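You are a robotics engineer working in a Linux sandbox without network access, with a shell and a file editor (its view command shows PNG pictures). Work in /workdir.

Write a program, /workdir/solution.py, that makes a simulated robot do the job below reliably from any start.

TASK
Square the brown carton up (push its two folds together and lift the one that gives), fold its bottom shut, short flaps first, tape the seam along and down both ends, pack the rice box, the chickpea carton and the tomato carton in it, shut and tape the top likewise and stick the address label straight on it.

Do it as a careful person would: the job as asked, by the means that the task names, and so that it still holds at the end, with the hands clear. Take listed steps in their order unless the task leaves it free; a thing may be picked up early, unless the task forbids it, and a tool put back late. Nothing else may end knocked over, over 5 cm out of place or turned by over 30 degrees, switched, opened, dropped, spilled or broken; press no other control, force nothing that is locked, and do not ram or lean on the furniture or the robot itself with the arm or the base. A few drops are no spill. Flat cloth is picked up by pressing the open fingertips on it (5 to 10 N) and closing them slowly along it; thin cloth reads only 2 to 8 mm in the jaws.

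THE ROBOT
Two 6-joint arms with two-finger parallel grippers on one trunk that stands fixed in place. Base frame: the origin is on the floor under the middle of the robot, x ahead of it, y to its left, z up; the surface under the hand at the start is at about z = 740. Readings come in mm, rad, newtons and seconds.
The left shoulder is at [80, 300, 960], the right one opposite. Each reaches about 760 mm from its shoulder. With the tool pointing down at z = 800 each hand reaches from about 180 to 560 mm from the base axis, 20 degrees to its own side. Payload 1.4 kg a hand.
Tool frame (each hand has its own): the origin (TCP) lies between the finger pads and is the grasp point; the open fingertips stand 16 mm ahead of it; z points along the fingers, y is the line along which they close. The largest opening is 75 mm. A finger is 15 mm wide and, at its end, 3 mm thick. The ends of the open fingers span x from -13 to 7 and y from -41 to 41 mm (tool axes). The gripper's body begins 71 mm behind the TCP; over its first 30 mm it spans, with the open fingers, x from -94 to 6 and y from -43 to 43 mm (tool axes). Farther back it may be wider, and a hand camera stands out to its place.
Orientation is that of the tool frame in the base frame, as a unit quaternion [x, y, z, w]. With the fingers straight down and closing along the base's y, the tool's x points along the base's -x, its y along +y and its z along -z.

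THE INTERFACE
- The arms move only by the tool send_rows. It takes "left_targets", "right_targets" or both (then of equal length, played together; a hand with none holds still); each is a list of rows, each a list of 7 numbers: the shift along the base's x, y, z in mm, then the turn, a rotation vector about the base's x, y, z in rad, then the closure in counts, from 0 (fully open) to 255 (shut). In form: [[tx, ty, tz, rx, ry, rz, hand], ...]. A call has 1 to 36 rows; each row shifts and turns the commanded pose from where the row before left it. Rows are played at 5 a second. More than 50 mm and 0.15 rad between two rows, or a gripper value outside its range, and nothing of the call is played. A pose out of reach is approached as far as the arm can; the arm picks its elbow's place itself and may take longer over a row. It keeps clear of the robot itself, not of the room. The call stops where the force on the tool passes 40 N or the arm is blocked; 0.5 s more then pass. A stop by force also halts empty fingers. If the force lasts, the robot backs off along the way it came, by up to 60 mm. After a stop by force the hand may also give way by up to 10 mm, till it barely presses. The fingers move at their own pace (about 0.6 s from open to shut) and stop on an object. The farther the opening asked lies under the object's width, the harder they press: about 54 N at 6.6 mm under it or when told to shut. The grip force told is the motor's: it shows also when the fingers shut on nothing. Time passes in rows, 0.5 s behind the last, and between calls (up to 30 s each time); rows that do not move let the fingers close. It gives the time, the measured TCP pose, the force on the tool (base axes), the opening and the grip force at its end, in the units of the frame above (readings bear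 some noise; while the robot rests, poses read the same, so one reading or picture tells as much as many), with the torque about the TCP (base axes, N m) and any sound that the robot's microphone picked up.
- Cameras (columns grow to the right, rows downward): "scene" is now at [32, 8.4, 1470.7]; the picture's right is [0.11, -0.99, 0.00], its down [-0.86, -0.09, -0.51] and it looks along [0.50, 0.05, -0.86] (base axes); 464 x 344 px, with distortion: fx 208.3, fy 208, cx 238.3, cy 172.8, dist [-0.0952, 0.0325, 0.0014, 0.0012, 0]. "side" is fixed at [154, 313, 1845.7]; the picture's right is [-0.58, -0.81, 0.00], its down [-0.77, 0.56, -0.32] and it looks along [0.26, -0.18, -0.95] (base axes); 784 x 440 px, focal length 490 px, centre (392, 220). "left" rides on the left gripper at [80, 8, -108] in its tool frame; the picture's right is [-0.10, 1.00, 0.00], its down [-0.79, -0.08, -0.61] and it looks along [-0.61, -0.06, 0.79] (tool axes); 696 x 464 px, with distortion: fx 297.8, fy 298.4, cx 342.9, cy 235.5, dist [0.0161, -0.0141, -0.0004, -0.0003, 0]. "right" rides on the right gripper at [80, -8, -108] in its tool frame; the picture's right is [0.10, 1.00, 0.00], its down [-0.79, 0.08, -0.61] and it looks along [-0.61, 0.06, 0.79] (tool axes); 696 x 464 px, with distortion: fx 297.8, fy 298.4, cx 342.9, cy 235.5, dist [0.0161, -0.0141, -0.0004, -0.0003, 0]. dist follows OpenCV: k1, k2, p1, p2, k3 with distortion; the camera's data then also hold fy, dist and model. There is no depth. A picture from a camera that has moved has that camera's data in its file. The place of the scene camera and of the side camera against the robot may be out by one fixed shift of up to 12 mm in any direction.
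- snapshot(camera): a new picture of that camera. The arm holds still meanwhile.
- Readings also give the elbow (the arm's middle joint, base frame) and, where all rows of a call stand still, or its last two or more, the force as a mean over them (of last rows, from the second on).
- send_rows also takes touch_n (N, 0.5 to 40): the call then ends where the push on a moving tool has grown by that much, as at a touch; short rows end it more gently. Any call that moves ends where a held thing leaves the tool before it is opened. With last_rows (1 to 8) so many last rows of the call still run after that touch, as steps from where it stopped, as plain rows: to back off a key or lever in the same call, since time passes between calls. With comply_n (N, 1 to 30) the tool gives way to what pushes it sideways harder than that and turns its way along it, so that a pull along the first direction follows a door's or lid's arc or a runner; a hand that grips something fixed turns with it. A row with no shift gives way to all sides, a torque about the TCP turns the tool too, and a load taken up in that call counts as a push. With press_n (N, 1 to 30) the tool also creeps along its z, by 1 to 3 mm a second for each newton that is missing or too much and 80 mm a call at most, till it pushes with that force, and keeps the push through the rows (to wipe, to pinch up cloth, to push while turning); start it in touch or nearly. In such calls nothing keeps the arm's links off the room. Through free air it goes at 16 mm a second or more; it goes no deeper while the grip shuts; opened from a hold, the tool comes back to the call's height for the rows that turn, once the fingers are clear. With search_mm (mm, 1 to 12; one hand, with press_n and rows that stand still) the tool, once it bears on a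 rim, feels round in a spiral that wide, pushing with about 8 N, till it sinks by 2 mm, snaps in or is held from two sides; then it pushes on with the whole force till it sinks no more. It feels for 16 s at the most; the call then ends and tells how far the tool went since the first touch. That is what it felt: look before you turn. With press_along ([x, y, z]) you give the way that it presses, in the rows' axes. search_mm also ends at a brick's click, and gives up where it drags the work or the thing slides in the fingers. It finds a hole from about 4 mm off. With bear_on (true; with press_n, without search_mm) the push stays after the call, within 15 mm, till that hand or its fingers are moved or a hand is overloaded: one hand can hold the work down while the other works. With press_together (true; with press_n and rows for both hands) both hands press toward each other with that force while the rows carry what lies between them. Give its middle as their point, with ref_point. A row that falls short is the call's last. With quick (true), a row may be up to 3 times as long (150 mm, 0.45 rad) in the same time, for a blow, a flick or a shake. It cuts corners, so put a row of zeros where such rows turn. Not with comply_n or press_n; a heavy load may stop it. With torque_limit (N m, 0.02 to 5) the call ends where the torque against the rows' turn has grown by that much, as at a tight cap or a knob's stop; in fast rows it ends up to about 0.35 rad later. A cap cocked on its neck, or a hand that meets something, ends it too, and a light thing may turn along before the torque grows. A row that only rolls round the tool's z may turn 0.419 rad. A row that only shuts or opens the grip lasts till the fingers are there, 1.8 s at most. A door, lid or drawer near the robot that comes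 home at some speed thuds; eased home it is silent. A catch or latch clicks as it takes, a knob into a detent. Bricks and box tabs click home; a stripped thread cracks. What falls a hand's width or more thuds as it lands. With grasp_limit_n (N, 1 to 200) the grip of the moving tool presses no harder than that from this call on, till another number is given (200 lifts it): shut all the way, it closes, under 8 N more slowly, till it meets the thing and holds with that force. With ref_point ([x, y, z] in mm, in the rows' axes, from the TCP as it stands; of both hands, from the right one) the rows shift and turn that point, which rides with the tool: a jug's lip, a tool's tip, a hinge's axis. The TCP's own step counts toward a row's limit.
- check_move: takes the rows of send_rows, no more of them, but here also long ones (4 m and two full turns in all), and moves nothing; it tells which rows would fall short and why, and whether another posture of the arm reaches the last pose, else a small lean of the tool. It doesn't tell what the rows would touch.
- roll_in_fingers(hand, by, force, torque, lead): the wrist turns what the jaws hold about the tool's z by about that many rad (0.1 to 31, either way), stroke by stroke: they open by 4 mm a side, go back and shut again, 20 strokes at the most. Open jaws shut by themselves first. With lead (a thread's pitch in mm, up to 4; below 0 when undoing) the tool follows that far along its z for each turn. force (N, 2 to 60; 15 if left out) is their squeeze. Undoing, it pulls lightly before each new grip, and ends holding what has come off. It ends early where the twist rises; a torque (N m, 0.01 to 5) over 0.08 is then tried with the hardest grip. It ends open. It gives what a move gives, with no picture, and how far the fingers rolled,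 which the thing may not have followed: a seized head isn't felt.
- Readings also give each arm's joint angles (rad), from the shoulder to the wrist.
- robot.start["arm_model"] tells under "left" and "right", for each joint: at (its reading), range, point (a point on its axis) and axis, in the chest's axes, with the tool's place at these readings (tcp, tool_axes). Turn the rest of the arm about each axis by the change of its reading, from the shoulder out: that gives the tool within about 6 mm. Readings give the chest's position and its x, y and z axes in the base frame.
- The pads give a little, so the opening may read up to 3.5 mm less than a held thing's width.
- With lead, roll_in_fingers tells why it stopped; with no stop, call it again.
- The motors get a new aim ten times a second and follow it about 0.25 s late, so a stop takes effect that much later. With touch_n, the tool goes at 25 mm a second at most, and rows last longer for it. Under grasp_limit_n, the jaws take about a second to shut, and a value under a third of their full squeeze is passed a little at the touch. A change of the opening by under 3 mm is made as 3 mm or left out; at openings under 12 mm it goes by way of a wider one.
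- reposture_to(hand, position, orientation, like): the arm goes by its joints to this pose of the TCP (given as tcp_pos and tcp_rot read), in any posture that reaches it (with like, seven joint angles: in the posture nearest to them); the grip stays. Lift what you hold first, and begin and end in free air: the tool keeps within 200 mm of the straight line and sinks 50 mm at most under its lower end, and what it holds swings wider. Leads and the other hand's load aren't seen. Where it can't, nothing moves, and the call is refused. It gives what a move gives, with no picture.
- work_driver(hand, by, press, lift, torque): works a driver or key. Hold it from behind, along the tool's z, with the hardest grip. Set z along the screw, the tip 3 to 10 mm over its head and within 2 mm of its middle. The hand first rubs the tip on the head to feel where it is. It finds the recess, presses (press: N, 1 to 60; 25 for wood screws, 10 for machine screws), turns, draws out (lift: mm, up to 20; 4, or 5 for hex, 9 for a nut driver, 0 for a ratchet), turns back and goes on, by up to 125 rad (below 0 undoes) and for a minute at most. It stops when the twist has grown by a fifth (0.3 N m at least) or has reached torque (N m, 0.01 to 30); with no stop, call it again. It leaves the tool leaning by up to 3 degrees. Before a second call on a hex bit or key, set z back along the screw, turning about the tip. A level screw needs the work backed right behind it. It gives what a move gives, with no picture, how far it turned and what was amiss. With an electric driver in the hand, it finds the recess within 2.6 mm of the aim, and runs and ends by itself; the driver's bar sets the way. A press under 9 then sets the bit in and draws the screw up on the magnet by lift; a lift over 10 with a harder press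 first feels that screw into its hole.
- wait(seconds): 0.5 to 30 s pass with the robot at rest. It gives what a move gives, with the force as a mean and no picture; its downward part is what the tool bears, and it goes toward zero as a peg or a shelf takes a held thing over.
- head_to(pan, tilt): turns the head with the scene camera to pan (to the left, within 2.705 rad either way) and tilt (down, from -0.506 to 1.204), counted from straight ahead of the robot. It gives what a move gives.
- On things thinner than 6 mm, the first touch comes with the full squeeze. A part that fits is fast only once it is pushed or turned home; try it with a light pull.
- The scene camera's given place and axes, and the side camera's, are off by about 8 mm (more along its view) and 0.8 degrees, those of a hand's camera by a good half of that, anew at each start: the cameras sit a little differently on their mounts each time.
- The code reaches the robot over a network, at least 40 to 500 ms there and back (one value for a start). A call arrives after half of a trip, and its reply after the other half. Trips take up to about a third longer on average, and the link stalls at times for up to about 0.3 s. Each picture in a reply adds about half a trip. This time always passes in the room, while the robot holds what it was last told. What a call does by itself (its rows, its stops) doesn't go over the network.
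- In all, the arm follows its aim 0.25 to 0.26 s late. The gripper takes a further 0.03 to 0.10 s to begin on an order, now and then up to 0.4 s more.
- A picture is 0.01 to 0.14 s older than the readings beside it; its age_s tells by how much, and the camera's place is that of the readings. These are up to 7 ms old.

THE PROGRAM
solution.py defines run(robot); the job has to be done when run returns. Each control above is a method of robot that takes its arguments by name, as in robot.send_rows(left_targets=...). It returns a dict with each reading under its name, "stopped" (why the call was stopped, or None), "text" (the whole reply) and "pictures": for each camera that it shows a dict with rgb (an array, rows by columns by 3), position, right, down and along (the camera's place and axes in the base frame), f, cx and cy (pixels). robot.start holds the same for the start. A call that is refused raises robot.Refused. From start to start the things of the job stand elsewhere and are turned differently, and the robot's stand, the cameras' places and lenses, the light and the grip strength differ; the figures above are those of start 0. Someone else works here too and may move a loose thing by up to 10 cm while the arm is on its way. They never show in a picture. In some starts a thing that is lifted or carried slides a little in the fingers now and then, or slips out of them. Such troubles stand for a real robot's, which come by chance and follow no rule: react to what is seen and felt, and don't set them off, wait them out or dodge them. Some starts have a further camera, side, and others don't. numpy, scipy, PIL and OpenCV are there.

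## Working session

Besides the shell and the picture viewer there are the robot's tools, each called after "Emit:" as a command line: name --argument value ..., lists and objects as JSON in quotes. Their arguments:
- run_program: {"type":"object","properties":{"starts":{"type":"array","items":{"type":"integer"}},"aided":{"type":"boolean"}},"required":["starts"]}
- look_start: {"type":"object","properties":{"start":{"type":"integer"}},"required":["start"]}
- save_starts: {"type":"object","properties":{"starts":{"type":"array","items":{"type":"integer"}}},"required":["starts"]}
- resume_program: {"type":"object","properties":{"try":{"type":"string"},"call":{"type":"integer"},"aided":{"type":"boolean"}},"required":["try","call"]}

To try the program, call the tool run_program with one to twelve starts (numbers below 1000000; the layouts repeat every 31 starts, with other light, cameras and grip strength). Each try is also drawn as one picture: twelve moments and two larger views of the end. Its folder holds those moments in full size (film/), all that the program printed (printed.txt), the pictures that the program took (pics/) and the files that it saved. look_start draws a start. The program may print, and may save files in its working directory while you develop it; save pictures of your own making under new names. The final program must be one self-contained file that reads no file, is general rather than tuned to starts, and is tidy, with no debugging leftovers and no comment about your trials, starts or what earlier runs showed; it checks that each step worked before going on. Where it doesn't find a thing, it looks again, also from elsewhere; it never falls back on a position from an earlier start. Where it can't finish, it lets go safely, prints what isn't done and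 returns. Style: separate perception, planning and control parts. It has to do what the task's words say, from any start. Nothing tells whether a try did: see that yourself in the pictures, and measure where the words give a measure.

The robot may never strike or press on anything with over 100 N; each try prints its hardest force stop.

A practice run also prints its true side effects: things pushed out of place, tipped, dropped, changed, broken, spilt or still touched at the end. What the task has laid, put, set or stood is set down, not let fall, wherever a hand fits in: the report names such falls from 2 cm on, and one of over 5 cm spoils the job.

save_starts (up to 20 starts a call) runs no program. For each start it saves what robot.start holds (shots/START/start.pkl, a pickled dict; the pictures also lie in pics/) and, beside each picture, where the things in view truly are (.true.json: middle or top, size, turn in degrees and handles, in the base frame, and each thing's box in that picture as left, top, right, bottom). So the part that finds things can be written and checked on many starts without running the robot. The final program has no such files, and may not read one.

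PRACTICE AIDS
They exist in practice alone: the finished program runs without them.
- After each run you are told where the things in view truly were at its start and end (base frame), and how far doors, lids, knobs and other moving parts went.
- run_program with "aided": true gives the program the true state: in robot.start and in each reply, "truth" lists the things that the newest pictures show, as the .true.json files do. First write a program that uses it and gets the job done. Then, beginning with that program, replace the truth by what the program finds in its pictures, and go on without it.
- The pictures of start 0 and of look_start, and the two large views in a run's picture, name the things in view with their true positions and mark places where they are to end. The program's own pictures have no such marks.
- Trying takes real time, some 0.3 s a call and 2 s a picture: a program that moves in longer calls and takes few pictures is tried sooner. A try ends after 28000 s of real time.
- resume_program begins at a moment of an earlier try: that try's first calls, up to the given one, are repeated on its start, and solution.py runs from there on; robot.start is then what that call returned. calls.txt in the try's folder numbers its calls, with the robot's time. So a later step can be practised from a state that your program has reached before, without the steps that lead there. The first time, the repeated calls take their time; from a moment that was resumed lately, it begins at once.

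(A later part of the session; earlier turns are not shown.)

```bash
cd /workdir && cat src/00_base.py src/05_camera.py src/10_shapes.py src/12_things.py
```

```text
import itertools

import cv2
import numpy as np
from scipy.sparse.csgraph import dijkstra
from scipy.spatial.transform import Rotation as Rot

HANDS = ("left", "right")
SIDE = {"left": 1.0, "right": -1.0}
EX, EY, EZ = np.eye(3)
TABLE = 740.0
TIP = np.array([1.0, 0.0, 16.0])  # the fingertips in the tool frame


class Failure(Exception):
    """A step that could not be finished."""


def vec(*a):
    return np.array(a, float)


def unit(v):
    v = np.asarray(v, float)
    return v / np.linalg.norm(v)


def turn(axis, deg):
    """Rotation matrix about an axis."""
    return Rot.from_rotvec(unit(axis) * np.radians(deg)).as_matrix()


def frame(z, y):
    """Tool orientation with the fingers along z, closing as nearly as can be along y."""
    z = unit(z)
    y = unit(np.asarray(y, float) - z * np.dot(y, z))
    return np.column_stack([np.cross(y, z), y, z])


def frame_zx(z, x):
    """Tool orientation with the fingers along z and the camera's side towards x."""
    return frame(z, np.cross(z, x))


def rotvec(R):
    return Rot.from_matrix(R).as_rotvec()


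def wrap(deg, period=360.0):
    return (deg + period / 2) % period - period / 2


class ArmModel:
    """Closed-form kinematics of one arm, elbow up."""
    RANGE = np.array([[-2.583, 2.583], [-1.536, 2.059], [0.035, 3.054],
                      [-1.536, 1.536], [0.035, 3.107], [-2.059, 2.059]])
    UPPER, FORE, BEND = 264.0, float(np.hypot(245.0, 60.0)), float(np.arctan2(60.0, 245.0))
    SPRING = np.array([330.0, 330.0, 330.0, 13.5, 13.3, 9.5])  # N m per rad

    def __init__(self, hand):
        self.base = vec(60.0, 300.0 * SIDE[hand], 960.0)

    def solve(self, p, R):
        """Joint angles, and the least distance to a joint's end (rad; below 0: out of reach)."""
        x, z = R[:, 0], R[:, 2]
        wrist = p - 166.3 * z - 44.0 * x
        d = wrist - self.base
        q1 = np.arctan2(d[1], d[0])
        r, t = vec(np.cos(q1), np.sin(q1), 0), vec(-np.sin(q1), np.cos(q1), 0)
        pitch = np.arctan2(z @ r, z[2]) % (2 * np.pi)
        a = np.sin(pitch) * r + np.cos(pitch) * EZ
        q5 = np.pi / 2 + np.arcsin(np.clip(z @ t, -1, 1))
        x0 = np.cos(pitch) * r - np.sin(pitch) * EZ
        q6 = np.arctan2(-x0 @ R[:, 1], x0 @ x)
        j4 = wrist - 74.0 * a
        shoulder = self.base + 20.0 * r
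        e = j4 - shoulder
        dist = np.linalg.norm(e)
        c = (dist ** 2 - self.UPPER ** 2 - self.FORE ** 2) / (2 * self.UPPER * self.FORE)
        bend = np.arccos(np.clip(c, -1, 1))
        q2 = np.arctan2(e @ r, e[2]) - np.arctan2(self.FORE * np.sin(bend), self.UPPER + self.FORE * np.cos(bend))
        q3 = bend + self.BEND
        q = vec(q1, q2, q3, pitch - q2 - q3, q5, q6)
        margin = min(np.min(q - self.RANGE[:, 0]), np.min(self.RANGE[:, 1] - q),
                     (self.UPPER + self.FORE - 3 - dist) / 100.0)
        return q, margin

    def margin(self, p, R):
        return self.solve(p, R)[1]

    def links(self, q):
        """Tool position and orientation, elbow, fourth joint and wrist at joint angles (any leading shape)."""
        q = np.moveaxis(np.asarray(q, float), -1, 0)[..., None]
        r, t = np.cos(q[0]) * EX + np.sin(q[0]) * EY, np.cos(q[0]) * EY - np.sin(q[0]) * EX
        along = lambda angle: np.sin(angle) * r + np.cos(angle) * EZ
        elbow = self.base + 20 * r + self.UPPER * along(q[1])
        j4 = elbow + self.FORE * along(q[1] + q[2] - self.BEND)
        a, b = along(q[1] + q[2] + q[3]), along(q[1] + q[2] + q[3] + np.pi / 2)
        wrist = j4 + 74 * a
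        z, c = np.sin(q[4]) * a - np.cos(q[4]) * t, np.cos(q[4]) * a + np.sin(q[4]) * t
        x, y = np.cos(q[5]) * b + np.sin(q[5]) * c, np.cos(q[5]) * c - np.sin(q[5]) * b
        return wrist + 166.3 * z + 44 * x, np.stack([x, y, z], -1), elbow, j4, wrist

    def place(self, q):
        """The tool pose at these joint angles."""
        return self.links(q)[:2]

    def joints(self, pose):
        return np.clip(self.solve(*pose[:2])[0], self.RANGE[:, 0], self.RANGE[:, 1])

    def pushing(self, p, R, loads):
        """The pose to command so that the soft arm, at (p, R), exerts forces at points of the tool frame."""
        if not loads:
            return p, R
        q = self.solve(p, R)[0]
        ps, Rs = self.place(q + np.vstack([np.zeros(6), np.eye(6) * 1e-5]))
        torque = np.zeros(6)
        for force, local in loads:
            points = ps + Rs @ np.asarray(local, float)
            torque += (points[1:] - points[0]) @ force / 1e-2
        p1, R1 = self.place(q + torque / self.SPRING)
        return p + p1 - ps[0], R1 @ Rs[0].T @ R


# ---------------------------------------------------------------- perception: cameras

class View:
    """One picture with its camera's place and lens."""

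    def __init__(self, pic):
        self.rgb = np.ascontiguousarray(pic["rgb"])
        self.origin = np.array(pic["position"], float)
        self.axes = Rot.from_matrix(np.column_stack([pic["right"], pic["down"], pic["along"]])).as_matrix()
        self.K = np.array([[pic["f"], 0, pic["cx"]], [0, pic.get("fy", pic["f"]), pic["cy"]], [0, 0, 1.0]])
        self.dist = np.array(pic.get("dist", np.zeros(5)), float)

    def project(self, points):
        """Pixels of base-frame points (any leading shape)."""
        c = (np.asarray(points, float) - self.origin) @ self.axes
        depth = np.maximum(c[..., 2], 1e-3)
        x, y = np.clip(c[..., 0] / depth, -2.2, 2.2), np.clip(c[..., 1] / depth, -2.2, 2.2)
        k1, k2, p1, p2, k3 = self.dist
        r2 = x * x + y * y
        gain = 1 + r2 * (k1 + r2 * (k2 + r2 * k3))
        u = x * gain + 2 * p1 * x * y + p2 * (r2 + 2 * x * x)
        v = y * gain + p1 * (r2 + 2 * y * y) + 2 * p2 * x * y
        return np.stack([self.K[0, 0] * u + self.K[0, 2], self.K[1, 1] * v + self.K[1, 2]], -1)

    def rays(self, pixels):
        pixels = np.asarray(pixels, float)
        n = cv2.undistortPoints(pixels.reshape(-1, 1, 2), self.K, self.dist).reshape(-1, 2)
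        return (np.column_stack([n, np.ones(len(n))]) @ self.axes.T).reshape(pixels.shape[:-1] + (3,))

    def on_plane(self, pixels, height, normal=EZ):
        """Where the pixels' rays meet the plane normal . p = height."""
        d = self.rays(pixels)
        return self.origin + d * ((height - self.origin @ normal) / (d @ normal))[..., None]

    def sample(self, points, image=None):
        """The picture's values at a grid of base-frame points."""
        uv = self.project(points).astype(np.float32)
        return cv2.remap(self.rgb if image is None else image, uv[..., 0], uv[..., 1], cv2.INTER_LINEAR)


def grid(origin, row_step, column_step, rows, columns):
    r, c = np.mgrid[:rows, :columns]
    return np.asarray(origin, float) + r[..., None] * row_step + c[..., None] * column_step


# ---------------------------------------------------------------- planning: shapes and clearance

class Box:
    """An oriented box; axes is a rotation matrix or a heading in degrees."""

    def __init__(self, centre, size, axes=0.0):
        self.centre, self.half = np.array(centre, float), np.array(size, float) / 2
        self.axes = turn(EZ, axes) if np.isscalar(axes) else axes

    @property
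    def pose(self):
        return self.centre, self.axes

    def distance(self, points):
        d = np.abs((points - self.centre) @ self.axes) - self.half
        return np.linalg.norm(np.maximum(d, 0), axis=-1) + np.minimum(d.max(-1), 0)

    def corners(self):
        return self.centre + (np.array(list(itertools.product((-1, 1), repeat=3))) * self.half) @ self.axes.T

    def moved(self, pose):
        """This box, given in the frame of a pose, in the base frame."""
        return Box(pose[0] + pose[1] @ self.centre, 2 * self.half, pose[1] @ self.axes)

    def spheres(self):
        """Rows of centre and radius that fill the box."""
        r = np.clip(self.half.min(), 10, 22)
        spans = [np.linspace(-max(h - r, 0), max(h - r, 0), int(np.ceil(h / r))) for h in self.half]
        centres = self.centre + np.array(list(itertools.product(*spans))) @ self.axes.T
        return np.column_stack([centres, np.full(len(centres), r * 1.1)])


def compose(pose, local):
    return pose[0] + pose[1] @ local[0], pose[1] @ local[1]


def inverse(pose):
    return -pose[1].T @ pose[0], pose[1].T


def raised(pose, height):
    return pose[0] + EZ * height, pose[1]


def tool_at(R, point, local=TIP):
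    """The tool pose that puts a point of the tool frame at a point of the base frame."""
    return np.asarray(point, float) - R @ np.asarray(local, float), R


def heading(direction):
    return np.degrees(np.arctan2(direction[1], direction[0]))


# Spheres (x, y, z, radius) in the tool frame; a finger's y counts outward from its pad.
FINGER = np.array([[1, 1.5, 14, 2], [-7, 2, 8, 2.5], [1, 4, 2, 5], [-15, 3, -3, 4], [-2, 7, -12, 8],
                   [-22, 6, -14, 7], [-5, 11, -28, 11], [-26, 11, -30, 11], [-46, 9, -33, 10], [-66, 9, -43, 10],
                   [-84, 9, -47, 9], [-6, 13, -45, 12], [-30, 13, -46, 12], [-55, 13, -48, 11]], float)
PALM = np.array([[x, y, -65, 13] for x in (-7, -32, -56, -81) for y in (-30, 0, 30)]
                + [[-44, 0, z, 29] for z in (-95, -120, -145, -166)] + [[-80, 0, -88, 17]]
                + [[x, 0, -116, 9] for x in (0, 20, 40, 60)] + [[85, 0, -113, 19]], float)
NOTHING = np.zeros((0, 4))
ARM = {h: ArmModel(h) for h in HANDS}


def arm_spheres(hand, q, opening, held=NOTHING):
    """Spheres that fill a hand, what it holds, its wrist and forearm, at joint angles (any leading shape)."""
    p, R, elbow, j4, wrist = ARM[hand].links(q)
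    outer = FINGER + vec(0, opening / 2, 0, 0)
    local = np.vstack([outer, outer * vec(1, -1, 1, 1), PALM, held])
    across = np.cross(EZ, wrist - ARM[hand].base)
    back = np.cross((wrist - j4) / 74, across / np.linalg.norm(across, axis=-1, keepdims=True))
    links = [wrist + 45 * back, wrist + 68 * back, (wrist + j4) / 2 + 35 * back] + \
            [j4 + (elbow - j4) * k for k in np.linspace(0, 1, 6)]
    centres = np.concatenate([p[..., None, :] + local[:, :3] @ np.swapaxes(R, -1, -2), np.stack(links, -2)], -2)
    radii = np.concatenate([local[:, 3], [33, 33, 30, 42, 42, 42, 42, 45, 48]])
    return np.concatenate([centres, np.broadcast_to(radii[:, None], centres.shape[:-1] + (1,))], -1)


def spheres_at(hand, poses, opening, held=NOTHING):
    return arm_spheres(hand, [ARM[hand].joints(pose) for pose in poses], opening, held)


def reach(hand, poses):
    """The least joint margin over these poses."""
    return min(ARM[hand].margin(*pose[:2]) for pose in poses)


def clearance(spheres, boxes):
    return min([np.min(b.distance(spheres[..., :3]) - spheres[..., 3]) for b in boxes] + [1e3])


def gap_between(one, other):
    """Least gap between two sets of spheres, for each leading index."""
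    d = np.linalg.norm(one[..., :, None, :3] - other[..., None, :, :3], axis=-1)
    return np.min(d - one[..., :, None, 3] - other[..., None, :, 3], axis=(-1, -2))


def route(hand, start, end, opening, held, boxes, other, room=40.0):
    """Joint angles from start to end that keep clear of the boxes and of the other arm's spheres."""
    def gaps(q):
        s = arm_spheres(hand, q, opening, held)
        return np.stack([np.min(b.distance(s[..., :3]) - s[..., 3], -1) for b in boxes] + [gap_between(s, other)], -1)

    def line(a, b):
        return np.linspace(a, b, int(np.abs(b - a).max() / 0.07) + 2)

    limits, ends = ARM[hand].RANGE, np.array([start, end])
    at_ends = gaps(ends) - 2

    def free(q):
        away = np.abs(q[:, None] - ends).max(-1)[..., None] * 60
        return np.all(gaps(q) >= np.minimum(room, np.min(at_ends + away, 1)), -1)

    if free(line(start, end)).all():
        return line(start, end)[1:]
    rng = np.random.default_rng(0)
    around = start + (end - start) * rng.choice([0, 0.5, 1], (420, 1))
    nodes = around + rng.normal(size=(420, 6)) * vec(0.6, 0.6, 0.6, 1, 0.7, 0.7) * rng.uniform(0.1, 1, (420, 1))
    nodes = np.clip(nodes, limits[:, 0] + 0.12, limits[:, 1] - 0.12)
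    nodes = np.vstack([ends, nodes[free(nodes)]])
    cost = np.linalg.norm((nodes[:, None] - nodes) * vec(1, 1, 1, 0.6, 0.5, 0.3), axis=-1) ** 1.2 + 0.15
    passed = set()
    for _ in range(600):
        before, path = dijkstra(cost, indices=1, return_predecessors=True)[1], [0]
        if before[0] < 0:
            break
        while path[-1] != 1:
            path.append(before[path[-1]])
        for edge in zip(path, path[1:]):
            if edge not in passed and not free(line(nodes[edge[0]], nodes[edge[1]])).all():
                cost[edge] = cost[edge[::-1]] = 0
                break
            passed.add(edge)
        else:
            return np.vstack([line(nodes[i], nodes[j])[1:] for i, j in zip(path, path[1:])])
    return route(hand, start, end, opening, held, boxes, other, room - 15) if room > 20 else None


# ---------------------------------------------------------------- planning: the things of the job

ITEMS = {"rice box": (135, 56, 40), "chickpea carton": (125, 56, 42), "tomato carton": (95, 54, 38)}
GUN, FEEDER = "tape gun", "label feeder"

# The gun's frame, as it lies: x to its nose, z up, the origin in the middle of its outline.
GUN_PARTS = [Box((-89, -17, 0), (128, 26, 36)), Box((36, 7.5, 0), (104, 104, 58)), Box((112, -30, 0), (82, 62, 58))]
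GUN_HEIGHT, GUN_WEIGHT, GUN_MASS_CENTRE = 29.0, 4.4, vec(20, 0, 0)
ROLLER, ROLLER_RADIUS = vec(141.5, -50.5, 0), 12.0

# The feeder in the frame of the label that lies on it: y away from the label's free end.
LABEL = (76.0, 114.0)
FEEDER_HEIGHT = 75.0
FEEDER_PARTS = [Box((0, 26, -37.5), (120, 118, 75)), Box((0, 0, 0), LABEL + (3,))]


class Carton:
    """The carton's measures and where it is. Its frame: x along the seams, y from its top to its bottom."""
    LENGTH, WIDTH, BOARD, FLAP = 240.0, 170.0, 3.5, 85.0
    SHORT_HINGE, LONG_HINGE = 47.0, 50.5

    def __init__(self, xy, psi, tip=0.0, flat=False, shut=0):
        """psi: heading of its x. tip: 0 on its side, 90 bottom up, -90 upright. shut: how many ends are."""
        self.psi, self.tip, self.flat, self.shut = psi, tip, flat, shut
        self.left = turn(EZ, psi)[:, 0]
        self.ahead = np.cross(self.left, EZ)
        self.axes = turn(EZ, psi) @ turn(EX, tip)
        bottom, top = (self.LONG_HINGE + (self.BOARD if shut > k else self.FLAP) for k in (0, 1))
        if flat:
            self.local = Box((-self.WIDTH / 2, 0, 0), (self.LENGTH + self.WIDTH, bottom + top, 14))
        else:
            self.local = Box((0, (bottom - top) / 2, 0),
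                             (self.LENGTH + 2 * self.BOARD, bottom + top, self.WIDTH + 2 * self.BOARD))
        self.centre = vec(xy[0], xy[1], TABLE - np.min(self.local.corners() @ self.axes[2]))
        self.pose = self.centre, self.axes
        self.box = self.local.moved(self.pose)
        self.rim = self.centre[2] + self.LONG_HINGE + self.BOARD  # the upper face when it stands shut

    def but(self, **changes):
        return Carton(**{**dict(xy=self.centre, psi=self.psi, tip=self.tip, flat=self.flat, shut=self.shut), **changes})

    def point(self, left, ahead, height):
        """A point by its offsets from the carton's middle and its height in the base frame."""
        return self.centre * vec(1, 1, 0) + self.left * left + self.ahead * ahead + EZ * height

    def body(self):
        """All of the standing carton that is below its upper flaps."""
        height = self.rim - TABLE
        return Box(self.point(0, 0, TABLE + height / 2), 2 * self.local.half * vec(1, 0, 0) + vec(0, self.WIDTH + 7, height), self.psi)

    def on_long_flap(self, away, angle, along, out):
        """A point of the upper far (away = 1) or near (away = -1) long flap when that is folded in by the angle."""
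        up = EZ * np.cos(np.radians(angle)) - self.ahead * away * np.sin(np.radians(angle))
        return self.point(along, away * self.WIDTH / 2, self.rim - self.BOARD) + up * out

    def long_flap(self, away, angle):
        return Box(self.on_long_flap(away, angle, 0, self.FLAP / 2), (self.LENGTH, self.BOARD, self.FLAP),
                   turn(self.left, -away * angle) @ turn(EZ, self.psi))


class Room:
    """Where everything is believed to be."""
    FIXED = [Box((800, 0, TABLE - 100), (1200, 2400, 200)), Box((0, 0, 835), (260, 900, 80)),
             Box((0, 0, 1200), (110, 110, 700)), Box((60, 300, 930), (110, 110, 130)), Box((60, -300, 930), (110, 110, 130))]

    def __init__(self):
        self.poses = {}
        self.carton = None
        self.edge = 250.0

    @staticmethod
    def parts(name):
        return {GUN: GUN_PARTS, FEEDER: FEEDER_PARTS}.get(name) or [Box((0, 0, 0), ITEMS[name])]

    def boxes(self, *without):
        """The obstacles but for the named ones."""
        found = [part.moved(pose) for name, pose in self.poses.items() if name not in without for part in self.parts(name)]
        if "carton" not in without:
            found += [self.carton.box if self.carton else Box((600, 0, TABLE), (800, 1600, 160))]
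        back = Box((self.edge + 600, -50, TABLE + 200), (400, 560, 400))
        return found + [back] + self.FIXED[("table" in without):]

    def spheres(self, name, pose):
        return np.vstack([part.moved(pose).spheres() for part in self.parts(name)])
```

```bash
cd /workdir && cat src/15_plans.py src/20_control.py
```

```text
# ---------------------------------------------------------------- planning: grasps, places and paths

def best(candidates, score, what):
    """The candidate with the highest score, which has to be above zero."""
    top, choice = max(((score(c), c) for c in candidates), key=lambda pair: pair[0])
    print('    best', what, round(top, 2), choice if len(str(choice)) < 60 else '')  # DEV
    if top <= 0:
        raise Failure("no way to " + what)
    return choice


def fitness(hand, poses, opening, boxes, held=NOTHING):
    """1 for poses well within reach and clear of the boxes, 0 or less for those that are not."""
    margin = reach(hand, poses) / 0.2
    if margin <= 0:
        return margin
    return min(1.0, margin, clearance(spheres_at(hand, poses, opening, held), boxes) / 25)


def grasp_from_above(point, flipped, lean):
    """A tool pose in a lying thing's frame that closes across the thing's y."""
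    R = turn(EY, -lean) @ frame(-EZ, EY)
    return np.array(point, float), turn(EZ, 180) @ R if flipped else R


def gun_grasps():
    return [grasp_from_above((-80, -17, -3), False, lean) for lean in (10, 20, 30)]


TAPING_GRASP = grasp_from_above((-45, -17, -5), True, 0)


def item_grasps(name):
    return [grasp_from_above((0, 0, ITEMS[name][2] / 2 - 12), flipped, lean)
            for lean in (5, 15, 25, 35) for flipped in (False, True)]


def grasp_fitness(hand, room, name, pose, grasp, lift=60):
    tool = compose(pose, grasp)
    return fitness(hand, [tool, raised(tool, lift)], 75, room.boxes(name, "table", "carton"))


def between(start, goal, k):
    """The carton on its way from one rest to another."""
    return start.but(xy=start.centre + (goal.centre - start.centre) * k, psi=start.psi + (goal.psi - start.psi) * k,
                     tip=start.tip + (goal.tip - start.tip) * k)


def leaning(hand, point, lean):
    """A tool orientation that points down, leaning away from the arm's shoulder."""
    return turn(EZ, heading(point - ARM[hand].base)) @ turn(EY, -lean) @ frame(-EZ, EY)


class Dragging:
    """Two fingertips pressed on the flat carton slide it over the table."""

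    def __init__(self, room, goal):
        self.way = [between(room.carton, goal, k) for k in np.linspace(0, 1, 6)]
        boxes, self.paths = room.boxes("table", "carton"), {}
        for hand, spots in (("left", (70, 95)), ("right", (-240, -265))):
            def path(choice):
                points = [c.point(choice[0], -choice[1], TABLE + 12) for c in self.way]
                return [tool_at(leaning(hand, p, choice[2]), p) for p in points]

            self.paths[hand] = path(best(itertools.product(spots, (0, 20, 35), (5, 12, 20)), lambda c: fitness(
                hand, path(c) + [raised(path(c)[0], 50)], 0, boxes) - c[2] / 200, "reach the flat carton"))


class Squaring:
    """Fingertip paths that raise the flat carton: the left tip at the fold that stays down, the right at the other."""
    OUTSIDE, BEYOND = 28.0, 133.0

    def __init__(self, room, carton):
        self.carton = carton
        self.left, self.ahead = carton.left, carton.ahead
        boxes = room.boxes(GUN, "table", "carton", *ITEMS)

        def score(hand, **choice):
            vars(self).update(choice)
            return fitness(hand, self.sweep(hand), 0, boxes)

        self.lean = best((15, 20, 8), lambda c: score("left", lean=c), "reach the left fold")
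        self.swing = best(range(0, 60, 5), lambda c: score("right", swing=c), "reach the right fold")

    def tool(self, hand, tilt):
        R = turn(self.ahead, -SIDE[hand] * tilt)
        R = R @ turn(self.left, -self.lean) if hand == "left" else turn(EZ, -self.swing) @ R
        return R @ frame(-EZ, self.left)

    def spoke(self, angle):
        """The direction of the end walls when the carton is open by that angle."""
        return EZ * np.sin(np.radians(angle)) - self.left * np.cos(np.radians(angle))

    def fold(self, hand, angle):
        low = self.carton.point(Carton.LENGTH / 2, 0, TABLE)
        if hand == "left":
            return low
        return low - self.left * Carton.LENGTH + self.spoke(angle) * Carton.WIDTH + EZ * Carton.BOARD

    def at(self, hand, angle):
        tilts = (36, 36, 45, 45) if hand == "left" else (45, 55, 55, 45)
        return tool_at(self.tool(hand, np.interp(angle, (0, 30, 90, 120), tilts)), self.fold(hand, angle))

    def outside(self, hand):
        """Where a fingertip comes down to the table."""
        point = self.fold(hand, 0) + self.left * SIDE[hand] * self.OUTSIDE
        return tool_at(self.at(hand, 0)[1], vec(point[0], point[1], TABLE))

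    def sweep(self, hand):
        return [raised(self.outside(hand), 60), self.outside(hand)] + \
               [self.at(hand, a) for a in (0, 30, 60, 90) + (() if hand == "left" else (self.BEYOND,))]


def parking(room, name, keep_clear, side, grasps, also=None):
    """The place nearest to where a thing is that is clear of some spheres, and the grasp to take it there."""
    now = room.poses[name]
    others = [b for n, pose in room.poses.items() if n != name for b in (part.moved(pose) for part in room.parts(n))]
    grasps = [g for g in grasps if grasp_fitness(side, room, name, now, g) > 0.3]
    places = [(vec(x, SIDE[side] * y, now[0][2]), turn(EZ, yaw)) for x in range(280, 660, 20) for y in range(240, 740, 20)
              for yaw in range(-180, 180, 15)]
    places.sort(key=lambda p: np.linalg.norm(p[0] - now[0]) + 30 * np.linalg.norm(p[1] - now[1]))
    for place in places:
        parts = [part.moved(place) for part in room.parts(name)]
        if parts[len(parts) // 2].corners()[:, 0].min() < room.edge + 10:
            continue
        if also is not None and reach(side, [compose(place, also)]) < 0.15:
            continue
        if clearance(keep_clear, parts) < 25 or clearance(room.spheres(name, place), others) < 35:
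            continue
        if also is not None and grasp_fitness(side, room, name, place, also) < 0.7:
            continue
        for grasp in grasps:
            if grasp_fitness(side, room, name, place, grasp) > 0.7:
                return place, grasp
    return None


class Tipping:
    """The open carton is clamped between the open fingertips of both hands, which keeps it square, and stood bottom up."""
    OPENING, SPLAY, OUTSIDE, LIFT = 60.0, 14.0, 26.0, 14.0

    def __init__(self, room, goal):
        self.start, self.goal = room.carton, goal
        self.way = [raised(between(self.start, goal, k).pose, self.LIFT) for k in np.linspace(0, 1, 19)]
        boxes, self.tools = room.boxes("carton", "table", *ITEMS), {}

        def score(hand, choice):
            pitch, bulge, self.offset = choice
            back = turn(EX, pitch) @ EZ
            self.tools[hand] = frame_zx(-SIDE[hand] * EX + back * np.tan(np.radians(self.SPLAY)), back * bulge)
            return fitness(hand, self.sweep(hand), self.OPENING, boxes) - self.offset / 400

        choice = best(itertools.product(range(85, 125, 5), (-1,), (0, 20, 40)), lambda c: score("left", c), "clamp the carton")
        for hand in HANDS:
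            score(hand, choice)

    def at(self, hand, pose, outside=0.0):
        point = EX * SIDE[hand] * (Carton.LENGTH / 2 + Carton.BOARD + outside) + EZ * self.offset
        return compose(pose, tool_at(self.tools[hand], point))

    def sweep(self, hand):
        return [self.at(hand, pose) for pose in self.way[::3]] + \
               [self.at(hand, end.pose, self.OUTSIDE) for end in (self.start, self.goal)]


def along_seam(hand, carton, tilt, lean):
    """A tool that comes from its own end of the carton, tilted from upright, with the camera outward."""
    outward = carton.left * SIDE[hand]
    return turn(carton.left, -lean) @ frame_zx(-EZ - outward * np.tan(np.radians(tilt)), outward)


def short_flap_path(hand, carton, angles):
    """A closed fingertip takes a short flap through these angles."""
    outward, poses = carton.left * SIDE[hand], []
    hinge = carton.point(SIDE[hand] * Carton.LENGTH / 2, 0, carton.rim - 2 * Carton.BOARD)
    for angle in angles:
        point = hinge + 60 * (EZ * np.cos(np.radians(angle)) - outward * np.sin(np.radians(angle)))
        poses.append(tool_at(along_seam(hand, carton, np.interp(angle, (40, 100, 145, 175), (60, 40, 22, 4)), 10), point))
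    return poses


def long_flap_paths(room, along=-65):
    """The right fingertips draw the far long flap shut while the left ones push the near one."""
    carton, paths = room.carton, {}
    angles = np.linspace(-20, 90, 7)
    for hand, away in (("right", 1), ("left", -1)):
        def path(choice):
            swing, lean, roll = choice
            points = [carton.on_long_flap(away, a, along, np.interp(a, (0, 90), (70, 58))) for a in angles]
            R = turn(EZ, -SIDE[hand] * swing) @ leaning(hand, points[0], lean) @ turn(EZ, roll)
            points = [points[0] + (EZ * 32 if away > 0 else -carton.ahead * 15)] + points + [points[-1] + EZ * 75]
            return [tool_at(R, p) for p in points]

        def score(choice):
            poses = path(choice)
            margin = reach(hand, poses) / 0.4
            if margin <= 0:
                return margin
            s = spheres_at(hand, poses, 0)
            gaps = [clearance(s[:1], [carton.long_flap(away, 0)]) * 2, clearance(s, room.boxes("carton")),
                    clearance(s[:, 2 * len(FINGER):], [carton.body()])]
            gaps += [clearance(s[k + 1], [carton.long_flap(-away, a)]) + 8 for k, a in enumerate(angles[:-2])]
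            if paths:
                gaps.append(gap_between(s, spheres_at("right", paths["right"], 0)).min() / 2)
            return min(1.0, margin, min(gaps) / 25)

        paths[hand] = path(best(itertools.product((-20, 0, 20, 40), (35, 45, 55, 65), (-90, -45, 0, 45, 90)),
                                score, "reach the long flaps"))
    return paths


class Shifting:
    """The braced carton is held between the two closed fingertips, which roll to turn it over."""
    OUTSIDE = 28.0

    def __init__(self, room, goal):
        self.start, self.goal = room.carton, goal
        self.high = 0.0

    def at(self, hand, k, lift=0.0, outside=0.0):
        c = between(self.start, self.goal, k)
        point = c.point(SIDE[hand] * (Carton.LENGTH / 2 + Carton.BOARD + outside), 0, c.centre[2] + lift + 10)
        R = turn(c.left, -30) @ frame(-EZ - c.left * SIDE[hand] * np.tan(np.radians(50)), c.left)
        return tool_at(R, point)


def gun_at(carton, along, height, nose):
    """The gun's pose with its roller over the seam; nose is the angle by which it points back from straight down."""
    u = -EZ * np.cos(np.radians(nose)) - carton.left * np.sin(np.radians(nose))
    R = np.column_stack([u, np.cross(-carton.ahead, u), -carton.ahead])
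    return tool_at(R, carton.point(along, 0, carton.rim + height), ROLLER)


REST = {h: (vec(230, SIDE[h] * 520, 990), turn(EZ, SIDE[h] * 50) @ frame(vec(0.3, 0, -1), EY)) for h in HANDS}


# ---------------------------------------------------------------- control

class Hands:
    """Plays paths on both arms. A waypoint is a pose, with a list of (force, tool point) if the tool is to push."""

    def __init__(self, robot, room):
        self.robot, self.room = robot, room
        self.read = robot.start
        self.aim = {h: self.pose(h) for h in HANDS}
        self.goal = dict(self.aim)
        self.closure = {h: 0 for h in HANDS}
        self.weight = {h: [] for h in HANDS}
        self.held = {h: NOTHING for h in HANDS}

    def pose(self, hand):
        return (np.array(self.read[hand + "_tcp_pos"], float),
                Rot.from_quat(self.read[hand + "_tcp_rot"]).as_matrix())

    def tip(self, hand):
        return compose(self.pose(hand), (TIP, np.eye(3)))[0]

    def force(self, hand):
        return np.array(self.read[hand + "_ft_force"], float)

    def opening(self, hand):
        return float(self.read[hand + "_opening"])

    def set_opening(self, hand, mm):
        """The opening that the next rows of this hand ask for."""
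        self.closure[hand] = int(np.clip(round(255 * (1 - mm / 75.0)), 0, 255))

    def command(self, hand, waypoint):
        return ARM[hand].pushing(*waypoint[:2], self.weight[hand] + (waypoint[2] if len(waypoint) > 2 else []))

    def rows(self, paths, speed, spin):
        """Rows for each hand; the hands pass their waypoints together."""
        rows = {h: [] for h in paths}
        at = {h: self.aim[h] for h in paths}
        for k in range(max(len(p) for p in paths.values())):
            steps = {}
            for h, path in paths.items():
                p, R = self.command(h, path[min(k, len(path) - 1)])
                steps[h] = np.concatenate([p - at[h][0], rotvec(R @ at[h][1].T)])
                at[h] = p, R
            n = max(max(np.linalg.norm(s[:3]) / min(speed / 5, 48), np.linalg.norm(s[3:]) / min(spin / 5, 0.145))
                    for s in steps.values())
            n = max(1, int(np.ceil(n - 1e-6)))
            for h, s in steps.items():
                rows[h] += [s / n] * n
        return rows

    def send(self, rows, **options):
        """One call of the robot. True if all rows were played."""
        self.read = self.robot.send_rows(**options, **{
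            h + "_targets": [[float(x) for x in row] + [self.closure[h]] for row in r] for h, r in rows.items()})
        ended = bool(self.read["stopped"]) or "out of reach" in self.read["text"]
        for h, r in rows.items():
            if ended or "press_n" in options:
                self.aim[h] = self.goal[h] = self.pose(h)
            else:
                for row in r:
                    self.aim[h] = self.aim[h][0] + row[:3], Rot.from_rotvec(row[3:]).as_matrix() @ self.aim[h][1]
        self.trace(rows)  # DEV
        return not ended

    def play(self, paths, speed=200.0, spin=0.7, rest=0, **options):
        """Moves the hands through their waypoints. True if they went all the way."""
        rows = {h: r + [np.zeros(6)] * rest for h, r in self.rows(paths, speed, spin).items()}
        self.goal.update({h: path[-1][:2] for h, path in paths.items()})
        return all(self.send({h: r[first:first + 36] for h, r in rows.items()}, **options)
                   for first in range(0, len(next(iter(rows.values()))), 36))

    def carry(self, poses, force):
        """Both hands press on what is between them and take it through these poses, one to a row."""
        rows = [np.concatenate([b[0] - a[0], rotvec(b[1] @ a[1].T)]) for a, b in zip(poses, poses[1:])]
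        middle = poses[0][0] - self.pose("right")[0]
        return self.send({h: rows for h in HANDS}, press_n=force, press_together=True, ref_point=middle.tolist())

    def go(self, hand, *waypoints, **options):
        return self.play({hand: list(waypoints)}, **options)

    def shift(self, hand, d, **options):
        return self.go(hand, (self.goal[hand][0] + d, self.goal[hand][1]), **options)

    def grip(self, hand, mm, rest=3, **options):
        """Opens or shuts the fingers where they are; gives the opening."""
        self.set_opening(hand, mm)
        self.send({hand: [np.zeros(6)] * (rest + 1)}, **options)
        return self.opening(hand)

    def settle(self, *hands):
        """In free air: lets the next rows make up what the tool lies off its goal."""
        for h in hands:
            self.aim[h] = self.command(h, self.pose(h))

    def trim(self, hand, normal):
        """In touch: lets the next rows make up what the tool lies off its goal, but for the way along the normal."""
        (p, R), (aim_p, aim_R), (goal_p, goal_R) = self.pose(hand), self.aim[hand], self.goal[hand]
        off = p - goal_p
        self.aim[hand] = aim_p + off - normal * (off @ normal), R @ goal_R.T @ aim_R

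    def spheres(self, hand):
        return spheres_at(hand, [self.pose(hand)], self.opening(hand), self.held[hand])[0]

    def move(self, hand, pose, *without):
        """Takes a hand to a pose on a path that is clear of the room, but for the named things."""
        other = HANDS[hand == "left"]
        opening = max(self.opening(hand), 75 * (1 - self.closure[hand] / 255))
        for _ in range(2):
            q = route(hand, ARM[hand].joints(self.pose(hand)), ARM[hand].joints(pose), opening, self.held[hand],
                      self.room.boxes(*without), self.spheres(other))
            if q is None:
                raise Failure("no free way for the %s hand" % hand)
            through = self.play({hand: thinned(list(zip(*ARM[hand].place(q[:-1]))) + [pose])}, speed=240.0)
            self.settle(hand)
            if through or np.linalg.norm(self.pose(hand)[0] - pose[0]) < 12:
                self.goal[hand] = pose
                return
        raise Failure("the %s hand was held up on its way" % hand)

    def picture(self, camera):
        reply = self.robot.snapshot(camera=camera)
        self.seen(camera, reply)  # DEV
        return reply["pictures"][camera]


def thinned(poses):
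    """Leaves out poses that are less than a row apart."""
    kept = [poses[0]]
    for pose, after in zip(poses[1:], poses[2:]):
        if np.linalg.norm(after[0] - kept[-1][0]) > 46 or np.linalg.norm(rotvec(after[1] @ kept[-1][1].T)) > 0.135:
            kept.append(pose)
    return kept + poses[1:][-1:]
```

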